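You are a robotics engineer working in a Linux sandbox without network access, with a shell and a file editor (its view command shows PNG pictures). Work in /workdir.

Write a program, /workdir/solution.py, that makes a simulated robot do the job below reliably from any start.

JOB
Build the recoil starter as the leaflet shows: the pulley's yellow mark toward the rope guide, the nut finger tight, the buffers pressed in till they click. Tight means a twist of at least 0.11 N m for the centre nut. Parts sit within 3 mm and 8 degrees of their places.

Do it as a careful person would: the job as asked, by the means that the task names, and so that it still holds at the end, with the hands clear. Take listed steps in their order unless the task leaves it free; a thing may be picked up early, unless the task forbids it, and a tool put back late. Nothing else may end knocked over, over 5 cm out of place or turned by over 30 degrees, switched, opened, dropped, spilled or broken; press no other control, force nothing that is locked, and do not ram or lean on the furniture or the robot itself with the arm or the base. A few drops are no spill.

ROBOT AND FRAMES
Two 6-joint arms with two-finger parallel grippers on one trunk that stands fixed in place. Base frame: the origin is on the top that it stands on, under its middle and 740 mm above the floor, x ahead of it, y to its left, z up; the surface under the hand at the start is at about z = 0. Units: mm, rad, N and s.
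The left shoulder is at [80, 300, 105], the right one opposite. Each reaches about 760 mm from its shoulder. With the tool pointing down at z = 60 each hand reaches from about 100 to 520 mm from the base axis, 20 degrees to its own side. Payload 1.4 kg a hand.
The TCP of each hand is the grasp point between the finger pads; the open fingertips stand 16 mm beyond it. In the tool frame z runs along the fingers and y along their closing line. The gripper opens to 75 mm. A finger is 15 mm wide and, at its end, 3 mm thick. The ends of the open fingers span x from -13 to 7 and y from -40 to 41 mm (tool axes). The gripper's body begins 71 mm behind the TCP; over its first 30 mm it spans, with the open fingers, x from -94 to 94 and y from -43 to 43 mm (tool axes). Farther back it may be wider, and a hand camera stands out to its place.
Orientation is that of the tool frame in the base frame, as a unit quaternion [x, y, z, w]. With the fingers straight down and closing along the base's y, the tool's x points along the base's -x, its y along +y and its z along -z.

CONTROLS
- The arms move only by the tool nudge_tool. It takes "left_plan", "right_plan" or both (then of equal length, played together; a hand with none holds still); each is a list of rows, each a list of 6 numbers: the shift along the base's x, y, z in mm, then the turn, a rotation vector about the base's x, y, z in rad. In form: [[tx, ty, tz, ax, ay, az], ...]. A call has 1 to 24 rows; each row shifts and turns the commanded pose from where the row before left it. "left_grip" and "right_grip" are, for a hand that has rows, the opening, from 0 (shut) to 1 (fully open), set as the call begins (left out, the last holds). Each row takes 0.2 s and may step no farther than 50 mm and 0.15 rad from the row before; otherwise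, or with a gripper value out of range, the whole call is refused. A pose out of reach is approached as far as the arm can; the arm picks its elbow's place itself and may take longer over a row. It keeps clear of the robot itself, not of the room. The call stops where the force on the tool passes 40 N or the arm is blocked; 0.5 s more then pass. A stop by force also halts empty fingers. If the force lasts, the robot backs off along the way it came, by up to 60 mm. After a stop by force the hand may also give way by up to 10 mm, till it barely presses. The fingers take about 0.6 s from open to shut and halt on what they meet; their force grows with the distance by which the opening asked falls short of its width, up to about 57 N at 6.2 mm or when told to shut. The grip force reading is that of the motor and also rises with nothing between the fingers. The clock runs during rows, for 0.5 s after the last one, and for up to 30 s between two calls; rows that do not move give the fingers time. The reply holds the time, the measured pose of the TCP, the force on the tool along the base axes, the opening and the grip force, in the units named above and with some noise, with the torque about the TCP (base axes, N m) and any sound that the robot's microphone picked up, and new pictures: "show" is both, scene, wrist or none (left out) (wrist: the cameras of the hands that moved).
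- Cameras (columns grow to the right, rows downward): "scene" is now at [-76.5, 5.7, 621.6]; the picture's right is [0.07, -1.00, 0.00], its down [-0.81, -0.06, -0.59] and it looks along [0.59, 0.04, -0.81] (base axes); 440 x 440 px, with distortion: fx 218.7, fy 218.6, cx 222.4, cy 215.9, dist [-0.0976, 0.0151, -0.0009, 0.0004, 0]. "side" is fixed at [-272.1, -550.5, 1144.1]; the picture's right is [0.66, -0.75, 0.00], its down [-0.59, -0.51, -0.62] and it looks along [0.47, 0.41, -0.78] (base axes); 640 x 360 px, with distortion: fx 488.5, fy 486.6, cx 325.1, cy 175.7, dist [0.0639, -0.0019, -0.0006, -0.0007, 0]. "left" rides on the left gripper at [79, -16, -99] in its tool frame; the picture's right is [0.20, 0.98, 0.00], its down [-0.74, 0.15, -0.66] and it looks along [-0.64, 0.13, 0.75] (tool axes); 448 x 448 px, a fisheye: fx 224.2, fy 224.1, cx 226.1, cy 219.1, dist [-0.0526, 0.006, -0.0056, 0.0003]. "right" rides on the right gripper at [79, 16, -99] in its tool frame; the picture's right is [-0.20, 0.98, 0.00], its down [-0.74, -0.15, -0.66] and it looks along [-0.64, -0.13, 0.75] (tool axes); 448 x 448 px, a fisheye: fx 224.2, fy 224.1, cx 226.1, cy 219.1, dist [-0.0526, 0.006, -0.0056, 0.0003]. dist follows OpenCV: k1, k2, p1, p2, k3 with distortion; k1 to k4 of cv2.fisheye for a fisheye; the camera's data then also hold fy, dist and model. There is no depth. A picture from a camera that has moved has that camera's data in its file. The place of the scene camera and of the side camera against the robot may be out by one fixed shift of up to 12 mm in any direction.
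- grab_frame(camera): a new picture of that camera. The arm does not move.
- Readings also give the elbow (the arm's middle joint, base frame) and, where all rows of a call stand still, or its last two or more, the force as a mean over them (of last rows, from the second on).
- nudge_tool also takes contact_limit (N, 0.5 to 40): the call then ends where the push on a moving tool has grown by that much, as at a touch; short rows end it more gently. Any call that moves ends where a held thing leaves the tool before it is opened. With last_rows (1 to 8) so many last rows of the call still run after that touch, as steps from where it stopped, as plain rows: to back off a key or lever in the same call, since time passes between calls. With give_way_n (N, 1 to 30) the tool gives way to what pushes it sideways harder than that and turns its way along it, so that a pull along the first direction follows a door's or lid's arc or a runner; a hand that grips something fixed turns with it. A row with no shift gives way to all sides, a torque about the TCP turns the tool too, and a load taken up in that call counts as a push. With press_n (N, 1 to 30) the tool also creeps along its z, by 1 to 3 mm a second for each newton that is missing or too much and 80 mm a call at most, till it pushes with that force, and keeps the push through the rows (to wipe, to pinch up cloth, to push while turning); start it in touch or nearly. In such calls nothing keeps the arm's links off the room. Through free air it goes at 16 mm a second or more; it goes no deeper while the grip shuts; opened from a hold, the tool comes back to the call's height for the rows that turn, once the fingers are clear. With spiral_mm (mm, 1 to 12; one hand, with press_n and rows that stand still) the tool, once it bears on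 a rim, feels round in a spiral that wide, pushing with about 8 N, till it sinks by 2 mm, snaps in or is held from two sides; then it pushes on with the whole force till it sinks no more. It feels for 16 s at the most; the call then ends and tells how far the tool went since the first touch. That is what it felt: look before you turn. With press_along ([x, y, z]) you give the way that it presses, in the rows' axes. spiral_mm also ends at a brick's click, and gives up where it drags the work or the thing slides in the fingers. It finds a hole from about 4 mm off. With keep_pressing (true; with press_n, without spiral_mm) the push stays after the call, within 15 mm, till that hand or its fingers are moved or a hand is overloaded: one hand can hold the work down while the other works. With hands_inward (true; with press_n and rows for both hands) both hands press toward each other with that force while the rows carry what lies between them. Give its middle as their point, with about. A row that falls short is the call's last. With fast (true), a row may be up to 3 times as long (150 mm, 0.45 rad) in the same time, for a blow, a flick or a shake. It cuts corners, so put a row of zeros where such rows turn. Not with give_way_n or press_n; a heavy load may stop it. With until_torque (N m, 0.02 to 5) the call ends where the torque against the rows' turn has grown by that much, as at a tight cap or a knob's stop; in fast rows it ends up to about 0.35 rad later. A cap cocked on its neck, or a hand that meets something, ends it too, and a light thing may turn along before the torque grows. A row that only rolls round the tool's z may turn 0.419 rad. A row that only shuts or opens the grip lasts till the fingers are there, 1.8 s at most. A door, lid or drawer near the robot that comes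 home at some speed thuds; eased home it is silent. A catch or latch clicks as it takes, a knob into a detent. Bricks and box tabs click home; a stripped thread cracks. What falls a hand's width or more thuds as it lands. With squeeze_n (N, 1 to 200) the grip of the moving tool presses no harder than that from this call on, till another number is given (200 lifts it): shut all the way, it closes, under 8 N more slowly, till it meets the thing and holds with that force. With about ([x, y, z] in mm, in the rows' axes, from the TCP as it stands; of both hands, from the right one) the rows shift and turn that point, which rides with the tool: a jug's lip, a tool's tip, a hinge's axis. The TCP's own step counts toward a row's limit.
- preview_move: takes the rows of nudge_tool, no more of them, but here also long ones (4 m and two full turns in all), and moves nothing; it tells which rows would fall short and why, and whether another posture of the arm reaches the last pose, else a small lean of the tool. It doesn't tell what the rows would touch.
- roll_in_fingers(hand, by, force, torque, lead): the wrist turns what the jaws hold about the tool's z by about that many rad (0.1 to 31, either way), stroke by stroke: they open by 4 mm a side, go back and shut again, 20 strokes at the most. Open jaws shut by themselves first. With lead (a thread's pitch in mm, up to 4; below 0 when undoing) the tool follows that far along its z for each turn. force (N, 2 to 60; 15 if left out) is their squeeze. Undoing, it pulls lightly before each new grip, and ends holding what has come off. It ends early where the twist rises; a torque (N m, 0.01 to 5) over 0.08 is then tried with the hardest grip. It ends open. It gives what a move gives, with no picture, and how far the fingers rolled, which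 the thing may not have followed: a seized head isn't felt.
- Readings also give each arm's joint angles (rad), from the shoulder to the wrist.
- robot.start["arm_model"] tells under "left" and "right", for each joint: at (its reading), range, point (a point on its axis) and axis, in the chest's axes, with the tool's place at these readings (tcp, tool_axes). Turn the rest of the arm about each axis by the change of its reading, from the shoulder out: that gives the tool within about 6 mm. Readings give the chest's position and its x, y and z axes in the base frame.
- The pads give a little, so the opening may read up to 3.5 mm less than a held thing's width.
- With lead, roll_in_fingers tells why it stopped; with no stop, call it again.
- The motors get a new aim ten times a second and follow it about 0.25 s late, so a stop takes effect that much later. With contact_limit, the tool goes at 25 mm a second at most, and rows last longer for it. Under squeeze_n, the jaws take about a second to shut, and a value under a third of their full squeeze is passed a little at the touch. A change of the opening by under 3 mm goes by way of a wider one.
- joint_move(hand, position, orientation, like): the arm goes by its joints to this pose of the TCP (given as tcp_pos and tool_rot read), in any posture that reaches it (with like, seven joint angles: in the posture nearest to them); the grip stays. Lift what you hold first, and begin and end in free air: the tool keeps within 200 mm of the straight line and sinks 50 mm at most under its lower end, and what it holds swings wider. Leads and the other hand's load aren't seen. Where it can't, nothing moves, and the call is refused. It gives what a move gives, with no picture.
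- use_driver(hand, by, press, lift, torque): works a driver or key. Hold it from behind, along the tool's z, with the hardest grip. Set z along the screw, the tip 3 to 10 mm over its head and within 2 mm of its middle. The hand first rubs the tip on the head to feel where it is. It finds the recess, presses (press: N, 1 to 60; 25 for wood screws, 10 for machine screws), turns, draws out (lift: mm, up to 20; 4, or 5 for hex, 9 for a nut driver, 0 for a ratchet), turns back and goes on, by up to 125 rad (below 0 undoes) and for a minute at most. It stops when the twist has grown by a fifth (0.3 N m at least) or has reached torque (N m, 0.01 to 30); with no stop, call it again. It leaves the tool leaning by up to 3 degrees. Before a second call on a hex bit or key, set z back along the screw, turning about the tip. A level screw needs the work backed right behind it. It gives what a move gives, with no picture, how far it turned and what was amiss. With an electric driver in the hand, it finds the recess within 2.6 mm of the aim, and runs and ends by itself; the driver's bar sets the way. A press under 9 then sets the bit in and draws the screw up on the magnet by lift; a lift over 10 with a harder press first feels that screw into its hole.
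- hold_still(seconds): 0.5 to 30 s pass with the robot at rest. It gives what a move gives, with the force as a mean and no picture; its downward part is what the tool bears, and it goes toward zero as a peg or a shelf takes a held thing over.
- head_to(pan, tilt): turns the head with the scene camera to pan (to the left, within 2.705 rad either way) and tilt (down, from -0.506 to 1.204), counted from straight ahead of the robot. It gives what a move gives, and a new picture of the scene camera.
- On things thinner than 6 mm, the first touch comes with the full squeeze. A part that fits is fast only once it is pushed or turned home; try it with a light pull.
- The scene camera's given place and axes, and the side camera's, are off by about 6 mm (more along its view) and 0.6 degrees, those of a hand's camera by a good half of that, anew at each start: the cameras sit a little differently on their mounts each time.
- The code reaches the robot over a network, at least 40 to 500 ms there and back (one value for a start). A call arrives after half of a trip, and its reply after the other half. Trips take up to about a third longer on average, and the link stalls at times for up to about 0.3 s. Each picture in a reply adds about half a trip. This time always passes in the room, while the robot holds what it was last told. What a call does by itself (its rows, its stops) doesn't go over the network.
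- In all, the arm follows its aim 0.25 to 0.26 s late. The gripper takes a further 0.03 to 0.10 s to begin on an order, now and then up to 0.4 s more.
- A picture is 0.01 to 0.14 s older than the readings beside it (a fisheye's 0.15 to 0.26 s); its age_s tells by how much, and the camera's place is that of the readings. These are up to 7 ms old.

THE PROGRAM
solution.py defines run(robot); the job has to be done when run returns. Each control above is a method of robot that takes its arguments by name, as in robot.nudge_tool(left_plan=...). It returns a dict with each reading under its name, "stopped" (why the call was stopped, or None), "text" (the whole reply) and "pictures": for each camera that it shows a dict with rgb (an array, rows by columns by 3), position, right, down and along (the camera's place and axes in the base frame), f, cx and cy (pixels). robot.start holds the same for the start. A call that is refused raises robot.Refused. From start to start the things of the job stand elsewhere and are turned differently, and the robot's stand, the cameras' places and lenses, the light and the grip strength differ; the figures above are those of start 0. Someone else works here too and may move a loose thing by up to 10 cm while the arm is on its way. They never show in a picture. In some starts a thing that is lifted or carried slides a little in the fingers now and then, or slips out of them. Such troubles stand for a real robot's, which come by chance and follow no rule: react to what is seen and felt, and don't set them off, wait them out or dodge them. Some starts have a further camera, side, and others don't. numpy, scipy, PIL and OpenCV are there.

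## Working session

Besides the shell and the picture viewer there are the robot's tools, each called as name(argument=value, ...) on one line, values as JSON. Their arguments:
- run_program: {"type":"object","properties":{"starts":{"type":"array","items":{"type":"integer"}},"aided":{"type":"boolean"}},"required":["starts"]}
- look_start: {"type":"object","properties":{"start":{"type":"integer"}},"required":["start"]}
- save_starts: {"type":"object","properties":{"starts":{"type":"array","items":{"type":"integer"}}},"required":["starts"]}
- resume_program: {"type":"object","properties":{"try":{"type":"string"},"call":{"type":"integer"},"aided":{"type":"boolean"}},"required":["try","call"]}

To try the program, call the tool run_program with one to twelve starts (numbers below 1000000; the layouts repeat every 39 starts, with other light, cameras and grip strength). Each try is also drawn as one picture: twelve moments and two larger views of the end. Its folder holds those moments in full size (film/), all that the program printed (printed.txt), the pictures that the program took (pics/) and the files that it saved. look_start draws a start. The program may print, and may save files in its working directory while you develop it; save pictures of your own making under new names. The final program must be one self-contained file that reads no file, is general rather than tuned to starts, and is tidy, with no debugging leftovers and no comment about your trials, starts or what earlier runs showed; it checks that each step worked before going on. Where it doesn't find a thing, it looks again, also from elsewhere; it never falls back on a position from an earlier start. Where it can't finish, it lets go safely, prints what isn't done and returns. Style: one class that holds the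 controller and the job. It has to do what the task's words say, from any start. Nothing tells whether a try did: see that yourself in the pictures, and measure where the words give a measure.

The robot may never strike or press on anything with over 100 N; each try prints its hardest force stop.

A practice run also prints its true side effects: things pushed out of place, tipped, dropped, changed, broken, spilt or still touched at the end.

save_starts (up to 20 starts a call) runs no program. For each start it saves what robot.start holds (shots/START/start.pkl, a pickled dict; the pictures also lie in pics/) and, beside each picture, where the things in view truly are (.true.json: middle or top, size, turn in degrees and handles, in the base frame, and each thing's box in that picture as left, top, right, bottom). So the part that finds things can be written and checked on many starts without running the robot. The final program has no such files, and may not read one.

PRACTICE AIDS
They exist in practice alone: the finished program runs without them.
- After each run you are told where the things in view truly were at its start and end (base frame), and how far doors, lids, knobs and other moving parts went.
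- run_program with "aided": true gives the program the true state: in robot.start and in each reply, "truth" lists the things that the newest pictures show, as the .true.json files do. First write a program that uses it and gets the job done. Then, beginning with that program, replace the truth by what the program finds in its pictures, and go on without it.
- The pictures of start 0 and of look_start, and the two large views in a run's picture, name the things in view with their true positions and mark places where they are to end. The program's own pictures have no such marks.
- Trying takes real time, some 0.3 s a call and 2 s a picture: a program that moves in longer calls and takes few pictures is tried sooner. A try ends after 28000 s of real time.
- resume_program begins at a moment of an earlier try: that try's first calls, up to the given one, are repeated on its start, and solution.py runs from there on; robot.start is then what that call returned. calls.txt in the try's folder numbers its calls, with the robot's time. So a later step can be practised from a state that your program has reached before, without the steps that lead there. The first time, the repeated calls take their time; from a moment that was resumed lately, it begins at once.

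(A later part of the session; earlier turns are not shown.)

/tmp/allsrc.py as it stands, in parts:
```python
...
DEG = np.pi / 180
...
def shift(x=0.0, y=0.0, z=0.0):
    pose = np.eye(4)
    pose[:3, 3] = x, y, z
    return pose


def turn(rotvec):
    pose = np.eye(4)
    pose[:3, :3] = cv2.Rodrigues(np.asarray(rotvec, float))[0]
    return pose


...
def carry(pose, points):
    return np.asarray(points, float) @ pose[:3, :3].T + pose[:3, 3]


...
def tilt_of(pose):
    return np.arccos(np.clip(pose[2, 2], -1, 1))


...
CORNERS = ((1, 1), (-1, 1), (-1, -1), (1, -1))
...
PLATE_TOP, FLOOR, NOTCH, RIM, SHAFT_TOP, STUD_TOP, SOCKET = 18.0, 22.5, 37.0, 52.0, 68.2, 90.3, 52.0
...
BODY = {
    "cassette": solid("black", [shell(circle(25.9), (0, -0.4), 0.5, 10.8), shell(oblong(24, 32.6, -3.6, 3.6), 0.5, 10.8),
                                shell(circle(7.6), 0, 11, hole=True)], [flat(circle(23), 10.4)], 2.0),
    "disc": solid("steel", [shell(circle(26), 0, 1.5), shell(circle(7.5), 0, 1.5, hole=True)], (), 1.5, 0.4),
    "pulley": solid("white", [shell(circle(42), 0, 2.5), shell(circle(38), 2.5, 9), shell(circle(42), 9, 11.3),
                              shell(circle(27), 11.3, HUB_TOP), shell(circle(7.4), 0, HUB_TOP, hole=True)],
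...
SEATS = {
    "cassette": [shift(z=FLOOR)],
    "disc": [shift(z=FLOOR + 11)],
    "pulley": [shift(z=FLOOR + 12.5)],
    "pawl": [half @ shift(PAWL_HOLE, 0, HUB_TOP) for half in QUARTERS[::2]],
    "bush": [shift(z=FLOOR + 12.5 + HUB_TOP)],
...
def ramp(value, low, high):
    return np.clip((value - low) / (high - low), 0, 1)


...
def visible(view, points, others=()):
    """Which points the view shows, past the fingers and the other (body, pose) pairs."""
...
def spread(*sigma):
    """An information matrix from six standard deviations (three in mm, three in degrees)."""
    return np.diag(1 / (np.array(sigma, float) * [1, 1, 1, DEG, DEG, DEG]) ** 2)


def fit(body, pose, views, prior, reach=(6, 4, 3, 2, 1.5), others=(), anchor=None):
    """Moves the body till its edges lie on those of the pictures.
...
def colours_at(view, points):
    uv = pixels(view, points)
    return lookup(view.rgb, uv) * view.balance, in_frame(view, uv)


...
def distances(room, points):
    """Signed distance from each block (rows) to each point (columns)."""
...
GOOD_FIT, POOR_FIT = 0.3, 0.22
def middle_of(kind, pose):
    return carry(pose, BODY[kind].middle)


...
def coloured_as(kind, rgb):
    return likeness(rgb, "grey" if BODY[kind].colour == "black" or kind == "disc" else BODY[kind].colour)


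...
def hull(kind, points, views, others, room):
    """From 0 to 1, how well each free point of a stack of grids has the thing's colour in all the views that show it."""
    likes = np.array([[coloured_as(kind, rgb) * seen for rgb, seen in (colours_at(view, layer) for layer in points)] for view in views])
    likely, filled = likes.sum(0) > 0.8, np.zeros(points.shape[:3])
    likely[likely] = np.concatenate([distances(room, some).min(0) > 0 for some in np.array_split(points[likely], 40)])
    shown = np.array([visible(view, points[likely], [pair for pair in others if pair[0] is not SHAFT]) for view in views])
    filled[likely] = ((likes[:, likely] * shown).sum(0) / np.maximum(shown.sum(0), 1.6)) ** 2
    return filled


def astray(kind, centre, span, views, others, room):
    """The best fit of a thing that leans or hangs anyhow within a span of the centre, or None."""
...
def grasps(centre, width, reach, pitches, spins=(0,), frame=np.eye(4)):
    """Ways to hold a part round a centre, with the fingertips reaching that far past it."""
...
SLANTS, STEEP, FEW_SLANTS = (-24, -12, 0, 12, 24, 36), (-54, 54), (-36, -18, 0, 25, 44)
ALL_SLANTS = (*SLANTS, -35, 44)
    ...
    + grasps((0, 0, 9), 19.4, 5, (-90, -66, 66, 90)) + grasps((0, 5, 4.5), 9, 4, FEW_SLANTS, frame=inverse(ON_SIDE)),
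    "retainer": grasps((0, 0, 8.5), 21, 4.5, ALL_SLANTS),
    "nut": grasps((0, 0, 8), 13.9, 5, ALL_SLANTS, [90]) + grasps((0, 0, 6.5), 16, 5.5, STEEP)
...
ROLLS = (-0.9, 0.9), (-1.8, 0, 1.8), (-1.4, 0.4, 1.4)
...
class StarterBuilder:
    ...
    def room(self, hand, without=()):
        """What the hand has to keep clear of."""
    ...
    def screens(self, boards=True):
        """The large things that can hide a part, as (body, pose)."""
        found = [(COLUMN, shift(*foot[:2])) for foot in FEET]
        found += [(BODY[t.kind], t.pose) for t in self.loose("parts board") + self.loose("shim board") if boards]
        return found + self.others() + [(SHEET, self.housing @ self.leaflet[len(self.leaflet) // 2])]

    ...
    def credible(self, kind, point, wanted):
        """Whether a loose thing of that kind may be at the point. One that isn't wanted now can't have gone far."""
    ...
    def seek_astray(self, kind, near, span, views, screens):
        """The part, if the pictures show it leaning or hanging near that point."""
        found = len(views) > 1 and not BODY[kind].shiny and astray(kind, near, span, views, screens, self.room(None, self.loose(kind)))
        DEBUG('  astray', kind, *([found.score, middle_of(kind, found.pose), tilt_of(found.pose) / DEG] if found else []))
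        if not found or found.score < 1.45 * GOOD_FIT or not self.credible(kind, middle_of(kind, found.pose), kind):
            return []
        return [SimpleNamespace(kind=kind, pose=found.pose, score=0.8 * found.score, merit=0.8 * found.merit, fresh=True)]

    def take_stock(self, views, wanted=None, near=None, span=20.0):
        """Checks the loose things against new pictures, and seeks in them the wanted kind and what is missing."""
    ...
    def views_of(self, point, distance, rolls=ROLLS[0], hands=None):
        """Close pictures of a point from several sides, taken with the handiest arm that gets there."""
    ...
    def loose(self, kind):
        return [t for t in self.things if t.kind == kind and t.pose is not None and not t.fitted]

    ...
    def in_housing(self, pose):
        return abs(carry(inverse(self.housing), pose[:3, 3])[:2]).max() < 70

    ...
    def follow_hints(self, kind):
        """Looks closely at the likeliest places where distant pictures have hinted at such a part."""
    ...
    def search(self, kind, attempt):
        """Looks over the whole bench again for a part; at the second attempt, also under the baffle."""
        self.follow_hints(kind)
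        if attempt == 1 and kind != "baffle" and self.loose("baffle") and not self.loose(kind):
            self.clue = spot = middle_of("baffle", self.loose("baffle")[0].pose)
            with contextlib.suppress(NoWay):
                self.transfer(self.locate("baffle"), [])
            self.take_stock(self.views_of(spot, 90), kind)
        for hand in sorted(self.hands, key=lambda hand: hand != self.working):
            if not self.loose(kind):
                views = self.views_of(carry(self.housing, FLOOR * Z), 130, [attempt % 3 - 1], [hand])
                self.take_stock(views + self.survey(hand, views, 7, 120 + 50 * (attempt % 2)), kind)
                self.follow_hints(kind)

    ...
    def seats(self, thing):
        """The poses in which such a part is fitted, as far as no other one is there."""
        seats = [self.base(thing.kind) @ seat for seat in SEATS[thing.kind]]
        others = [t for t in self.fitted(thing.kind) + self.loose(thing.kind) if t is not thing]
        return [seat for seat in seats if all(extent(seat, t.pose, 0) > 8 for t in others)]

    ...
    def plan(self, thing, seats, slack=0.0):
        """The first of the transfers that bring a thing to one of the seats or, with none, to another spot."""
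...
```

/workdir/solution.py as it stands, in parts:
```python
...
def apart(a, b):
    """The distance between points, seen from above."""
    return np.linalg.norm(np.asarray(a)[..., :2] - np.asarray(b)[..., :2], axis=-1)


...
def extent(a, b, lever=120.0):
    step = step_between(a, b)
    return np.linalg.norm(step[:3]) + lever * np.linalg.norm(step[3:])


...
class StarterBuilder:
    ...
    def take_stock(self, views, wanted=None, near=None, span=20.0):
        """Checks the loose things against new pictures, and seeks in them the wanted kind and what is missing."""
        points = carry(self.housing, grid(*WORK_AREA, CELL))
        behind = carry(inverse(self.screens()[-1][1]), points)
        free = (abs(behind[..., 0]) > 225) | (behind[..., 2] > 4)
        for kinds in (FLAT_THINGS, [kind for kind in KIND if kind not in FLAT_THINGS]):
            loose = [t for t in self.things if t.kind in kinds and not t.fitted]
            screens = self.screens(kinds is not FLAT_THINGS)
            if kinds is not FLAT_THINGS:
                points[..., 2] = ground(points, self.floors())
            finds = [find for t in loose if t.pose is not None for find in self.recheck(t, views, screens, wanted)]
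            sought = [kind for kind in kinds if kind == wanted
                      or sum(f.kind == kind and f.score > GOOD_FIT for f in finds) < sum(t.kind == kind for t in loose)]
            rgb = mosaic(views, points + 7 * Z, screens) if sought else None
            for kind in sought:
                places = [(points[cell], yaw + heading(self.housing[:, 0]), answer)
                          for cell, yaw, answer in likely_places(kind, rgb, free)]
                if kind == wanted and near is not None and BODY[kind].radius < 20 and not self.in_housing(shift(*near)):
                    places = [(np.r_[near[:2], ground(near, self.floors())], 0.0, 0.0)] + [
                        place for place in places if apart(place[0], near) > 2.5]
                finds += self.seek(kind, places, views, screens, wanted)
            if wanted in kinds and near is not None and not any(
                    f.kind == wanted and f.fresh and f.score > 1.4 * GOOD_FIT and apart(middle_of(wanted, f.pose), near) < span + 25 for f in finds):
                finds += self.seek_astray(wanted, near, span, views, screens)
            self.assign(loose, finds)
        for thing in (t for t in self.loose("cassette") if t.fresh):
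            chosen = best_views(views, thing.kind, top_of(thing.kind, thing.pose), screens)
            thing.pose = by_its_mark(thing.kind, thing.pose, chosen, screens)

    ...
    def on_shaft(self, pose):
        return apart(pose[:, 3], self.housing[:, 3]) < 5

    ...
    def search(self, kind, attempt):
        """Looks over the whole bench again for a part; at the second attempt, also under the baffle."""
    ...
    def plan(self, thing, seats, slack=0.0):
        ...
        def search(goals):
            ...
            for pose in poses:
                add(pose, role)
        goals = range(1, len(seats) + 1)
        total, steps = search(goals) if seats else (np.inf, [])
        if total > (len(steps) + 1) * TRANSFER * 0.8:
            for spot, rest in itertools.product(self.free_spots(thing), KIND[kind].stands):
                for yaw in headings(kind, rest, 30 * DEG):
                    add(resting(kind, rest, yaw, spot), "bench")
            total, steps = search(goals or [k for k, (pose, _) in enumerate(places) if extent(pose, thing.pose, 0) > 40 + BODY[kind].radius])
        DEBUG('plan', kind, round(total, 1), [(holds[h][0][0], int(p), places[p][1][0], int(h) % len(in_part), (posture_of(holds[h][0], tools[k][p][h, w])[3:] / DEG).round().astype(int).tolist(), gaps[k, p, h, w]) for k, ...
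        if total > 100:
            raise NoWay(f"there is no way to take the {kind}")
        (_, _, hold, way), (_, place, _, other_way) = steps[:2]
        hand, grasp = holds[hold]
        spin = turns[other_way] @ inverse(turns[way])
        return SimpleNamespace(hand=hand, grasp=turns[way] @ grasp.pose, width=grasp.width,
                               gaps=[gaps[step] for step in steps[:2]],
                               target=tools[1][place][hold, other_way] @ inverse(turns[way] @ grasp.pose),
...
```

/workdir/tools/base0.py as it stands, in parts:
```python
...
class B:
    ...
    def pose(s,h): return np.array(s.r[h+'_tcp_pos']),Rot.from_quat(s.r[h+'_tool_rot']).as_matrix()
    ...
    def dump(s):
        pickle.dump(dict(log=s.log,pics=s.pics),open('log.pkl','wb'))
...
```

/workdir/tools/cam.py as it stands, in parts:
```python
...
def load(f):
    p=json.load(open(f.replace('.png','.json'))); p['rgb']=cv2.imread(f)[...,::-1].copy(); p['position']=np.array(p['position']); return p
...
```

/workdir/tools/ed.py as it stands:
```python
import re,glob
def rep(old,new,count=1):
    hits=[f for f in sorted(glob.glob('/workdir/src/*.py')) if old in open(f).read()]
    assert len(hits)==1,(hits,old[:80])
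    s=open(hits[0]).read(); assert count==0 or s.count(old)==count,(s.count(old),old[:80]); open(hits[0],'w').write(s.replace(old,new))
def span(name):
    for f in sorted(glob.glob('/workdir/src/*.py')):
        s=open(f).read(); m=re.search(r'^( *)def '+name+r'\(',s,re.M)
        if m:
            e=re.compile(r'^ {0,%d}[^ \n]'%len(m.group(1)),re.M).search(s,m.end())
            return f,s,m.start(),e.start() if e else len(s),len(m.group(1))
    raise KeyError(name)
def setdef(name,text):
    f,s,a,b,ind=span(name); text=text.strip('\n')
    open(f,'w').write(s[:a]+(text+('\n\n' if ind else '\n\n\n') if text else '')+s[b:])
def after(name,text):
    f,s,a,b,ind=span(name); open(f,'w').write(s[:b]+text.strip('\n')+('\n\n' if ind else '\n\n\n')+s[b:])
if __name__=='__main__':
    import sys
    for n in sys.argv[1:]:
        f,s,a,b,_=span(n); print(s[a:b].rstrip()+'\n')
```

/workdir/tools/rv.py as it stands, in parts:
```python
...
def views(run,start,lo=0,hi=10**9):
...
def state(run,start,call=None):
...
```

```bash
cd /workdir && ./py tools/ed.py inspect follow_hints; grep -n "^FLOOR\|SOCKET.*=\|^CORNERS" src/*.py | cut -c1-200; cat > /tmp/t.py <<'EOF'
from rv import *
import time
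b=state(49,229,782)
for lo,hi in ((786,795),(850,858)):
    vs=views(49,229,lo,hi); print([(v.call,v.pose[:3,3].round()) for v in vs])
    if len(vs)<2: continue
    for c in CORNERS:
        near=carry(b.housing,np.r_[36*np.array(c),40]); t=time.time()
        f=astray("retainer",near,30,vs,b.screens(True),b.room(None,b.loose("retainer")))
        print(near.round(), f and (round(f.score,2),middle_of("retainer",f.pose).round(1),round(tilt_of(f.pose)/DEG)), round(time.time()-t,1))
        if f and f.score>0.4: pickle.dump(f.pose,open('/tmp/ret.pkl','wb'))
print(b.housing[:3,3])
EOF
./py /tmp/t.py
```

```text
    def inspect(self, kind, near, distance):
        """The part of that kind that close pictures show near a point. If there is none, looks round it from higher up."""
        near = np.r_[near[:2], min(near[2], ground(near, self.floors()) + 20)]
        views = self.views_of(near, distance, ROLLS[self.troubles % 3])
        self.take_stock(views, kind, near)
        there = [t for t in self.loose(kind) if apart(middle_of(kind, t.pose), near) < 45]
        for thing in sorted(there, key=lambda t: np.linalg.norm(middle_of(kind, t.pose) - near)):
            if thing.fresh:
                return None if self.mistaken(thing, views) else thing
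        for thing in there:
            thing.pose = None
            self.suspects.append((kind, near))
        if len(self.loose(kind)) + len(self.fitted(kind)) < KIND[kind].count:
            self.take_stock(views + self.views_of(near, 140, ROLLS[1]), kind, near, 70)
        return None

    def follow_hints(self, kind):
        """Looks closely at the likeliest places where distant pictures have hinted at such a part."""
        explained = [middle_of(t.kind, t.pose) for t in self.things if t.pose is not None and t.score > 1.5 * GOOD_FIT]
        for _ in range(3):
            self.hints = [hint for hint in self.hints if hint.kind != kind or all(apart(hint.spot, spot) > 18 for spot in explained)]
            hints = [hint for hint in self.hints if hint.kind == kind]
            if hints and not self.loose(kind):
                explained.append(max(hints, key=lambda hint: hint.score).spot)
                DEBUG('hint', kind, explained[-1], len(hints))
                self.take_stock(self.views_of(explained[-1] + 5 * Z, 70), kind)
        self.hints = [hint for hint in self.hints if hint.kind != kind]

src/b_solids.py:20:CORNERS = ((1, 1), (-1, 1), (-1, -1), (1, -1))
src/c_parts.py:4:PLATE_TOP, FLOOR, NOTCH, RIM, SHAFT_TOP, STUD_TOP, SOCKET = 18.0, 22.5, 37.0, 52.0, 68.2, 90.3, 52.0
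src/e_room.py:35:FLOORS = {"parts board": BULK["parts board"][:1], "shim board": [box(36, 36, 0, 11), box(19, 28, 0, 18)],
[(786, array([ 206., -148.,  229.])), (790, array([ 334., -163.,  236.])), (795, array([259., -32., 239.]))]
[ 309. -145.   40.] (np.float64(0.13), array([ 296. , -109.9,   61.4]), 34) 4.5
[309. -73.  40.] (np.float64(0.14), array([290.5, -92.1,  64.4]), 131) 4.0
[237. -73.  40.] (np.float64(0.11), array([250.6, -88.3,  60.5]), 53) 4.3
[ 237. -145.   40.] (np.float64(0.1), array([ 253.7, -129.7,   59.6]), 42) 4.4
[(851, array([ 105., -470.,  168.])), (856, array([192., -77., 251.]))]
[ 309. -145.   40.] None 0.5
[309. -73.  40.] None 0.6
[237. -73.  40.] (np.float64(0.14), array([ 182.3, -105.5,   25.3]), 79) 1.8
[ 237. -145.   40.] (np.float64(0.14), array([ 186.7, -107. ,   19.9]), 107) 1.8
[ 273.22 -109.29    0.  ]
```

```bash
cd /workdir && ./py tools/ed.py coloured_as; cat > /tmp/t.py <<'EOF'
from rv import *
import time
b=state(49,229,782)
vs=views(49,229,786,795); sc=b.screens(True); room=b.room(None,b.loose("retainer")); body=BODY["retainer"]
fs=[]
for az in (15,35,55,75):
  for tilt in (40,55,70):
    p=shift(301,-65,43)@turn(az*DEG*Z)@turn(tilt*DEG*Y)@shift(*-body.middle)
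    fs.append(fit(body,p,vs,spread(5,5,5,12,12,12),(9,7,5,4,3,2,1.5),sc))
fs.sort(key=lambda f:-f.merit)
for f in fs[:4]: print(round(f.score,2),round(f.merit,2),f.count,middle_of("retainer",f.pose).round(1),f.pose[:3,2].round(2),distances(room, carry(f.pose, body.edges[:, 0])).min())
f=fs[0]; pickle.dump(f.pose,open('/tmp/ret.pkl','wb'))
pts=carry(f.pose,np.array([(r*np.cos(a),r*np.sin(a),z) for r,z in ((18,1),(7,8)) for a in np.arange(0,6.2,0.8)]))
for v in vs:
    rgb,seen=colours_at(v,pts[None]); print((rgb[0]*(255 if rgb.max()<3 else 1)).round().astype(int).tolist()[:16:2], coloured_as("retainer",rgb).round(1), visible(v,pts,sc).astype(int))
EOF
./py /tmp/t.py
```

```text
def coloured_as(kind, rgb):
    return likeness(rgb, "grey" if BODY[kind].colour == "black" or kind == "disc" else BODY[kind].colour)

0.33 11.85 381 [301.7 -65.8  41.8] [0.51 0.51 0.69] -1.8099145327364141
0.33 11.79 382 [301.7 -65.8  41.8] [0.5  0.52 0.69] -1.7435364485441873
0.32 11.63 386 [301.7 -65.7  41.9] [0.51 0.5  0.69] -1.6566056596625636
0.33 11.6 381 [301.8 -65.9  41.6] [0.52 0.51 0.69] -2.0531423589658644
[[112, 110, 112], [50, 32, 32], [60, 51, 49], [59, 32, 31], [87, 72, 73], [68, 64, 63], [80, 76, 77], [47, 35, 33]] [[1.  0.  0.  0.9 1.  0.  0.  0.9 1.  1.  1.  1.  1.  1.  0.5 0.4]] [1 1 1 1 1 1 1 1 1 1 1 1 1 1 1 1]
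[[55, 34, 32], [41, 32, 30], [46, 39, 36], [42, 30, 27], [51, 37, 34], [49, 38, 35], [54, 49, 47], [42, 20, 16]] [[0.  0.7 1.  1.  1.  0.9 0.3 0.3 0.3 1.  0.8 1.  1.  0.3 0.  0. ]] [1 1 1 1 1 1 1 1 1 1 1 1 1 1 1 1]
[[44, 24, 23], [42, 25, 23], [52, 38, 35], [34, 23, 21], [47, 33, 32], [55, 42, 41], [58, 47, 44], [48, 31, 30]] [[0.  0.  0.  0.1 0.3 1.  0.2 0.2 0.3 0.  0.7 1.  1.  0.2 0.  1. ]] [1 1 1 1 1 1 1 1 1 1 1 1 1 1 1 1]
```

```bash
cd /workdir && ./py tools/ed.py likeness fit | cut -c1-190; grep -n "coloured_as" src/*.py | cut -c1-120
```

```text
def likeness(rgb, kind):
    """How well colours fit a material, from 0 to 1."""
    r, g, b = np.moveaxis(np.log(rgb + 8), -1, 0)
    warm, yellow = r - g, g - b
    if kind == "red":
        return ramp(warm - np.maximum(0.6 * yellow, 0), 0.2, 0.42)
    if kind == "green":
        return ramp(-warm, 0.1, 0.35) * ramp(yellow, 0.15, 0.33)
    if kind == "blue":
        return ramp(-yellow, 0.15, 0.36) * ramp(-warm, 0.05, 0.2)
    if kind == "brass":
        return ramp(yellow, 0.56, 0.85) * ramp(warm, 0.0, 0.12) * ramp(yellow - warm, 0.1, 0.3)
    if kind == "yellow":
        return ramp(yellow - 1.5 * abs(warm), 0.2, 0.45) * ramp(g, 4.2, 4.6)
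    if kind == "wood":
        return ramp(warm, 0.08, 0.16) * ramp(warm, 0.55, 0.4) * ramp(yellow, 0.17, 0.27) * ramp(yellow, 0.8, 0.6)
    neutral = ramp(abs(r - b), 0.47, 0.27) * ramp(abs(warm), 0.35, 0.2)
    if kind == "pale":
        return ramp(g, 4.92, 5.17) * ramp(yellow, 0.1, 0.2)
    if kind == "grey":
        return np.maximum(neutral, ramp(np.maximum(r, b), 3.8, 3.4))
    if kind == "black":
        return np.maximum(neutral, ramp(np.maximum(r, b), 3.8, 3.4)) * ramp(g, 4.9, 4.55)
    if kind == "white":
        return neutral * ramp(g, 4.4, 4.85)
    return neutral * ramp(g, 3.9, 4.4)

def fit(body, pose, views, prior, reach=(6, 4, 3, 2, 1.5), others=(), anchor=None):
    """Moves the body till its edges lie on those of the pictures.

    Gives its pose, the information on it, the share of its visible edge that was found (score), and a merit
    by which poses that show more or less of their edge can be compared.
    """
    anchor = pose if anchor is None else anchor
    looseness = spread(0.4, 0.4, 0.4, 0.15, 0.15, 0.15)
    for limit in reach:
        information, pull, found, count = np.zeros((6, 6)), np.zeros(6), 0.0, 0
        for view in views:
            edges = body.edges[outline(view, body, pose, others)]
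            if len(edges) < 4:
                continue
            uv, normal, gain = drawn(view, edges, pose)
            offset, clear = edge_offsets(view, uv, normal, limit, body.colour)
            rows = np.c_[gain, np.cross(edges[:, 0] @ pose[:3, :3].T, gain)]
            left = offset
            for _ in range(3):
                weight = clear / (1 + (left / (0.35 * limit)) ** 2) ** 2 / (0.5 + 0.1 * limit) ** 2
                swell = weight / (weight.sum() + 1 / EDGE_BIAS ** 2)
                plain = (rows - swell @ rows).T * weight
                h, g = plain @ rows, plain @ offset
                left = offset - rows @ np.linalg.solve(h + prior, g + prior @ step_between(pose, anchor))
            share = looseness @ np.linalg.inv(h + looseness) if len(views) > 1 else np.eye(6)
            information, pull = information + share @ h, pull + share @ g
            found, count = found + (clear * np.exp(-(left / 0.9) ** 2)).sum(), count + len(edges)
        pose = stepped(pose, np.linalg.solve(information + prior, pull + prior @ step_between(pose, anchor)))
    return SimpleNamespace(pose=pose, information=information, count=count,
                           score=found / (count + 4), merit=found / (count + 4) ** 0.4)

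src/f_finding.py:85:def coloured_as(kind, rgb):
src/f_finding.py:91:    likes = [coloured_as(kind, rgb)]
src/f_finding.py:150:    likes = np.array([[coloured_as(kind, rgb) * seen for rgb, seen in (colours_at(view, layer) for 
```

```bash
cd /workdir && cat > /tmp/t.py <<'EOF'
from rv import *
import time, dev
G=astray.__globals__
plain=G['coloured_as']
G['coloured_as']=lambda k,rgb: np.maximum(plain(k,rgb),plain(k,rgb*[0.72,1,1])*ramp(rgb[...,1],90,60))
b=state(49,229,782)
vs=views(49,229,786,795)
for near,span in [(carry(b.housing,np.r_[0,0,60]),70)]+[(carry(b.housing,np.r_[36*np.array(c),40]),25) for c in CORNERS]:
    t=time.time()
    f=astray("retainer",near,span,vs,b.screens(True),b.room(None,b.loose("retainer")))
    print(near.round(), f and (round(f.score,2),middle_of("retainer",f.pose).round(1),round(tilt_of(f.pose)/DEG)), round(time.time()-t,1))
th=[t for t in b.things if t.kind=="retainer"][0]; th.pose=pickle.load(open('/tmp/ret.pkl','rb')); th.score=0.3
G['DEBUG']=print
G['GRASPS']["retainer"]+=grasps((0,0,8),21,5,STEEP)
for slack in (0,3):
    try: b.plan(th,b.seats(th),slack)
    except NoWay as e: print(e)
EOF
./py /tmp/t.py 2>&1 | cut -c1-250
```

```text
[ 273. -109.   60.] (np.float64(0.32), array([301.7, -65.8,  41.5]), 46) 3.6
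[ 309. -145.   40.] (np.float64(0.1), array([ 295.4, -117.3,   62.3]), 34) 4.9
[309. -73.  40.] (np.float64(0.33), array([301.7, -65.9,  41.7]), 46) 4.7
[237. -73.  40.] (np.float64(0.11), array([250.6, -88.7,  59.8]), 52) 4.3
[ 237. -145.   40.] (np.float64(0.1), array([ 252.2, -129.4,   58.7]), 44) 4.8
plan retainer 6.6 [('l', 0, 'b', 6, [-1, -12, -74], 26), ('l', 1, 's', 6, [11, -34, 109], 33)]
plan retainer 4.1 [('l', 0, 'b', 1, [4, -34, -95], 29), ('l', 1, 's', 1, [5, -11, 114], 33)]
```

```bash
cd /workdir && cat > /tmp/e.py <<'EOF'
from ed import *
rep('''    likes = np.array([[coloured_as(kind, rgb) * seen for rgb, seen in (colours_at(view, layer) for layer in points)] for view in views])
''','''    def alike(rgb, seen):
        reddened = coloured_as(kind, rgb * [0.72, 1, 1]) * ramp(rgb[..., 1], 90, 60)
        return np.maximum(coloured_as(kind, rgb), reddened) * seen

    likes = np.array([[alike(*colours_at(view, layer)) for layer in points] for view in views])
''')
rep('''    """From 0 to 1, how well each free point of a stack of grids has the thing's colour in all the views that show it."""
''','''    """From 0 to 1, how well each free point of a stack of grids has the thing's colour in all the views that show it.

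    In the shade of the housing, colours are redder.
    """
''')
rep('''        if not found or found.score < 1.45 * GOOD_FIT or not self.credible(kind, middle_of(kind, found.pose), kind):
            return []
''','''        if not found or not self.credible(kind, middle_of(kind, found.pose), kind):
            return []
        if found.score < GOOD_FIT * (0.85 if self.in_housing(found.pose) and BODY[kind].radius > 20 else 1.45):
            return []
''')
rep('''        """Looks over the whole bench again for a part; at the second attempt, also under the baffle."""
        self.follow_hints(kind)
''','''        """Looks into the housing and over the whole bench again for a part; at the second attempt, also under the baffle."""
        if attempt % 2 == 0 and kind in self.handled:
            inside = carry(self.housing, NOTCH * Z)
            self.take_stock(self.views_of(inside, 110, ROLLS[2 - attempt // 2]), kind, inside, 70)
        self.follow_hints(kind)
''')
rep('''    "retainer": grasps((0, 0, 8.5), 21, 4.5, ALL_SLANTS),''','''    "retainer": grasps((0, 0, 8.5), 21, 4.5, ALL_SLANTS) + grasps((0, 0, 8), 21, 5, STEEP),''')
EOF
./py /tmp/e.py; ./py tools/ed.py assign mistaken in_housing; grep -h "astray" runs/04[5-9]_start*/log.txt | awk '{print $5,$6}' | sort | uniq -c | awk '{printf "%s:%s ",$2,$3}'; ./py -c "
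from dev import *
print({k:round(BODY[k].radius) for k in SEATS})"
```

```text
    def assign(self, things, finds):
        """Gives each thing the best find of its kind that is left, first one that is where it was laid. The rest are hints."""
        def rank(find):
            return find.score + 0.4 * (find.kind in self.laid and apart(middle_of(find.kind, find.pose), self.laid[find.kind]) < 12)

        finds = [a for a in finds if not any(a.kind == b.kind and a.merit < b.merit and overlap(a, b) for b in finds)]
        for thing in things:
            thing.pose = None
        for find in sorted(finds, key=rank, reverse=True):
            thing = next((t for t in things if t.kind == find.kind and t.pose is None), None)
            if thing and not any(t.pose is not None and overlap(find, t) for t in things):
                vars(thing).update(vars(find))
            else:
                self.hints.append(SimpleNamespace(kind=find.kind, spot=middle_of(find.kind, find.pose), score=1 + find.score))

    def mistaken(self, thing, views):
        """Whether close pictures show that a thing is rather the other part of its colour. If so, the two change places."""
        spot = middle_of(thing.kind, thing.pose)
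        spot[2] = ground(spot, self.floors())
        for twin in (t for t in self.things if {t.kind, thing.kind} in TWINS and not t.fitted and thing.score < 0.5):
            found = match(twin.kind, spot, 0.0, views, self.screens(), self.floors(), False)
            if found.score > thing.score + 0.1:
                DEBUG('mistaken', thing.kind, thing.score, found.score)
                thing.pose, twin.pose, twin.score, self.laid[twin.kind] = twin.pose, found.pose, found.score, spot
                return True
        return False

    def in_housing(self, pose):
        return abs(carry(inverse(self.housing), pose[:3, 3])[:2]).max() < 70

buffer: buffer:0.40 buffer:0.57 bush: bush:0.12 bush:0.13 bush:0.15 bush:0.16 bush:0.17 bush:0.18 bush:0.19 bush:0.20 bush:0.23 bush:0.25 bush:0.26 bush:0.27 bush:0.28 bush:0.29 bush:0.30 bush:0.32 bush:0.36 bush:0.37 bush:0.38 bush:0.39 bush:0.40 bush:0.41 bush:0.42 bush:0.43 bush:0.44 bush:0.45 bush:0.50 bush:0.51 bush:0.52 cassette: cassette:0.21 cassette:0.28 cassette:0.31 cassette:0.32 cassette:0.39 cassette:0.41 guide: nut: pawl: pawl:0.27 pawl:0.31 pawl:0.32 pawl:0.35 pawl:0.37 pawl:0.38 pawl:0.39 pawl:0.41 pawl:0.42 pawl:0.43 pulley:0.13 retainer: retainer:0.11 retainer:0.12 retainer:0.13 retainer:0.18 retainer:0.22 retainer:0.23 retainer:0.24 retainer:0.25 retainer:0.26 retainer:0.30 retainer:0.31 retainer:0.34 {'cassette': 30, 'disc': 26, 'pulley': 44, 'pawl': 16, 'bush': 11, 'retainer': 25, 'nut': 10, 'guide': 15, 'baffle': 88, 'buffer': 13}
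```

```bash
cd /workdir && cat > /tmp/e.py <<'EOF'
from ed import *
rep('''(0.85 if self.in_housing(found.pose) and BODY[kind].radius > 20 else 1.45)''','''(0.85 if kind == "retainer" and self.in_housing(found.pose) else 1.45)''')
EOF
./py /tmp/e.py; grep "astray \(retainer\|cassette\) 0" runs/04[5-9]_start*/log.txt | awk '$6>0.17' | cut -c6-120 | sed 's/ p[0-9]* t[0-9]*//; s/  */ /g' | head -24; cat > /tmp/t.py <<'EOF'
from rv import *
G=astray.__globals__
b=state(49,229,782); G['DEBUG']=lambda *a: print(*a) if 'astray' in str(a[0]) else 0
vs=views(49,229,786,795)
b.take_stock(vs,"retainer",b.clue,70); print([(t.score,t.fresh,middle_of(t.kind,t.pose)) for t in b.loose("retainer")])
EOF
./py /tmp/t.py 2>&1 | cut -c1-250
```

```text
045_start148/log.txt:[c223] astray cassette 0.32 [278.7 46.28 26.6 ] 0.94
045_start25/log.txt:[c187] astray cassette 0.32 [307.44 95.48 26.52] 1.17
045_start30/log.txt:[c225] astray cassette 0.31 [337.32 46.13 25.42] 3.15
045_start38/log.txt:[c195] astray cassette 0.32 [329.91 -14.76 26.67] 1.38
046_start51/log.txt:[c192] astray cassette 0.28 [293.17 44.28 26.96] 1.02
046_start84/log.txt:[c196] astray cassette 0.41 [ 287.98 -115.15 26.68] 2.27
049_start203/log.txt:[c193] astray cassette 0.39 [326.19 37.58 26.83] 1.13
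049_start209/log.txt:[c170] astray cassette 0.21 [272.27 244.93 23.58] 89.54
049_start209/log.txt:[c239] astray cassette 0.41 [345.69 -66.77 26.9 ] 1.67
049_start216/log.txt:[c190] astray cassette 0.41 [350.53 -16.68 25.51] 178.74
049_start229/log.txt:[c807] astray retainer 0.34 [ 415.63 -366.12 22.7 ] 113.65
049_start229/log.txt:[c819] astray retainer 0.31 [ 415.05 -368. 19.4 ] 112.88
049_start229/log.txt:[c1085] astray retainer 0.25 [224.05 132.66 19.4 ] 112.19
049_start229/log.txt:[c1387] astray retainer 0.18 [317.9 136.27 19.1 ] 137.36
049_start229/log.txt:[c1399] astray retainer 0.24 [250.73 105.21 14.54] 125.44
049_start229/log.txt:[c1961] astray retainer 0.25 [ 393.02 -373.06 19.91] 117.95
049_start229/log.txt:[c1973] astray retainer 0.31 [ 345.23 -383.59 19.36] 103.77
049_start229/log.txt:[c1987] astray retainer 0.24 [ 348.22 -460.82 17.84] 127.57
049_start229/log.txt:[c1999] astray retainer 0.23 [ 337.32 -455.48 18.82] 126.74
049_start229/log.txt:[c2137] astray retainer 0.26 [ 381.08 -367.86 22.11] 118.62
049_start229/log.txt:[c2149] astray retainer 0.30 [ 330.96 -409.85 18.63] 102.96
049_start229/log.txt:[c2465] astray retainer 0.22 [235.39 150.63 17.59] 109.45
049_start229/log.txt:[c2479] astray retainer 0.22 [235.28 150.77 18.33] 109.12
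  astray retainer 0.32629713360012974 [301.64 -65.92  41.9 ] 46.76925346585975
[(np.float64(0.3563519110228624), True, array([ 437.82, -353.49,    7.06]))]
```

```bash
cd /workdir && cat > /tmp/e.py <<'EOF'
from ed import *
rep('''            if wanted in kinds and near is not None and not any(
                    f.kind == wanted and f.fresh and f.score > 1.4 * GOOD_FIT and apart(middle_of(wanted, f.pose), near) < span + 25 for f in finds):
''','''            sure = [f for f in finds if f.kind == wanted and f.fresh and f.score > GOOD_FIT * (1 if self.on_shaft(f.pose) else 1.4)]
            if wanted in kinds and near is not None and all(apart(middle_of(wanted, f.pose), near) > span + 25 for f in sure):
''')
EOF
./py /tmp/e.py; ./build; grep -n "DEBUG\|truth\|pickle\|open(\|TRUE\|print(" solution.py | cut -c1-140; grep -n "#" solution.py | cut -c1-170; ./py -m pyflakes solution.py 2>&1 | head; awk 'length>140' solution.py | wc -l; head -20 solution.py; grep -n "^class" solution.py
```

```text
2386 solution.py
2375:            print(f"Not finished: {trouble}. Still to be fitted: {', '.join(missing)}.")
2379:            print(f"In doubt: {doubt}.")
18:# ---------------------------------------------------------------- poses
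105:# ---------------------------------------------------------------- the arms
156:# An arm's error: 6 joint offsets, 4 sags, the base's shift and tilt, the tool's shift and tilt.
206:# ---------------------------------------------------------------- solids
338:# ---------------------------------------------------------------- the kit
339:# The housing's frame: z along the shaft from the bench up, the rope guide's notch toward -y.
396:# What shows how a round part is turned: its colour, points on it, and the body that can hide them.
430:# The leaflet's steps in their order, with the parts' seats on the housing; those of the pawls are on the pulley.
445:# ---------------------------------------------------------------- seeing
448:EDGE_BIAS = 0.25  # pixels by which blur and glare may swell a whole outline
450:TINT_CONTRAST = np.float32([[0.07, 0.07, 0.07], [0.81, -1, 0], [0.4, 0.575, -1.5]])  # nearly blind to shadows on wood
712:# ---------------------------------------------------------------- keeping clear
844:# ---------------------------------------------------------------- finding things on the bench
1082:# ---------------------------------------------------------------- grasps, and ways from one place to another
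1213:# ---------------------------------------------------------------- the robot and the job
1252:    # ------------------------------------------------------------ moving
1443:    # ------------------------------------------------------------ looking and calibrating
1837:    # ------------------------------------------------------------ planning
1962:    # ------------------------------------------------------------ handling
2216:    # ------------------------------------------------------------ the job
python3.13: No module named pyflakes
1
"""Builds the recoil starter as its leaflet shows.

Lengths are in mm. A pose is a 4 x 4 matrix. The "read" frame is what the motors report; the
"world" is the frame that the cameras establish, with the bench top at z = 0.
"""
import contextlib
import functools
import itertools
from types import SimpleNamespace

import cv2
import numpy as np
from scipy import ndimage
from scipy.spatial.transform import Rotation

cv2.setNumThreads(1)

# ---------------------------------------------------------------- poses

DEG = np.pi / 180
1225:class Trouble(Exception):
1229:class NoWay(Trouble):
1233:class Lost(Trouble):
1237:class StarterBuilder:
```

```bash
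cd /workdir && cat > tools/lint.py <<'EOF'
import ast,re,builtins,symtable
src=open('/workdir/solution.py').read(); tree=ast.parse(src)
top=symtable.symtable(src,'s','exec'); names={s.get_name() for s in top.get_symbols() if s.is_assigned() or s.is_imported()}
def walk(t):
    for s in t.get_symbols():
        if s.is_global() and s.get_name() not in names and not hasattr(builtins,s.get_name()): print('undefined',s.get_name(),t.get_name())
    for c in t.get_children(): walk(c)
walk(top)
for n in names|{f.name for f in ast.walk(tree) if isinstance(f,ast.FunctionDef)}:
    if len(re.findall(r'\b%s\b'%n,src))<2: print('unused',n)
for f in ast.walk(tree):
    if isinstance(f,ast.FunctionDef):
        st={n.id for n in ast.walk(f) if isinstance(n,ast.Name) and isinstance(n.ctx,ast.Store)}|{a.arg for a in f.args.args}
        ld={n.id for n in ast.walk(f) if isinstance(n,ast.Name) and isinstance(n.ctx,ast.Load)}
        if st-ld-{'_'}: print(f.name,st-ld-{'_'})
attrs=set(re.findall(r'self\.(\w+)',src)); defs={f.name for f in ast.walk(tree) if isinstance(f,ast.FunctionDef)}
stored={n.attr for n in ast.walk(tree) if isinstance(n,ast.Attribute) and isinstance(n.ctx,ast.Store)}
print('attrs',attrs-defs-stored)
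print([i+1 for i,l in enumerate(src.split('\n')) if len(l)>140])
EOF
./py tools/lint.py; cat > /tmp/t.py <<'EOF'
from rv import *
b=state(49,216,180); G=astray.__globals__; G['DEBUG']=lambda *a: print(*a) if 'astray' in str(a[0]) else 0
vs=views(49,216,181,190)
b.take_stock(vs,"cassette",b.clue); print([(t.score,t.fresh,middle_of(t.kind,t.pose),tilt_of(t.pose)/DEG) for t in b.loose("cassette")])
EOF
./py /tmp/t.py
```

```text
unused __init__
attrs set()
[1929]
[(np.float64(0.5526676076365168), False, array([162.17, 181.6 ,   5.13]), np.float64(0.411692411334154))]
```

```bash
cd /workdir && cat > /tmp/e.py <<'EOF'
from ed import *
rep('''            total, steps = search(goals or [k for k, (pose, _) in enumerate(places) if extent(pose, thing.pose, 0) > 40 + BODY[kind].radius])
''','''            aside = [k for k, (pose, _) in enumerate(places) if extent(pose, thing.pose, 0) > 40 + BODY[kind].radius]
            total, steps = search(goals or aside)
''')
EOF
./py /tmp/e.py; ./build; ./py tools/lint.py; cp -r src data/src_run50; cp solution.py data/final_run50.py; md5sum solution.py
```

```text
2387 solution.py
unused __init__
attrs set()
[]
de634eaced1fbcdf141eb330462a285b  solution.py
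```

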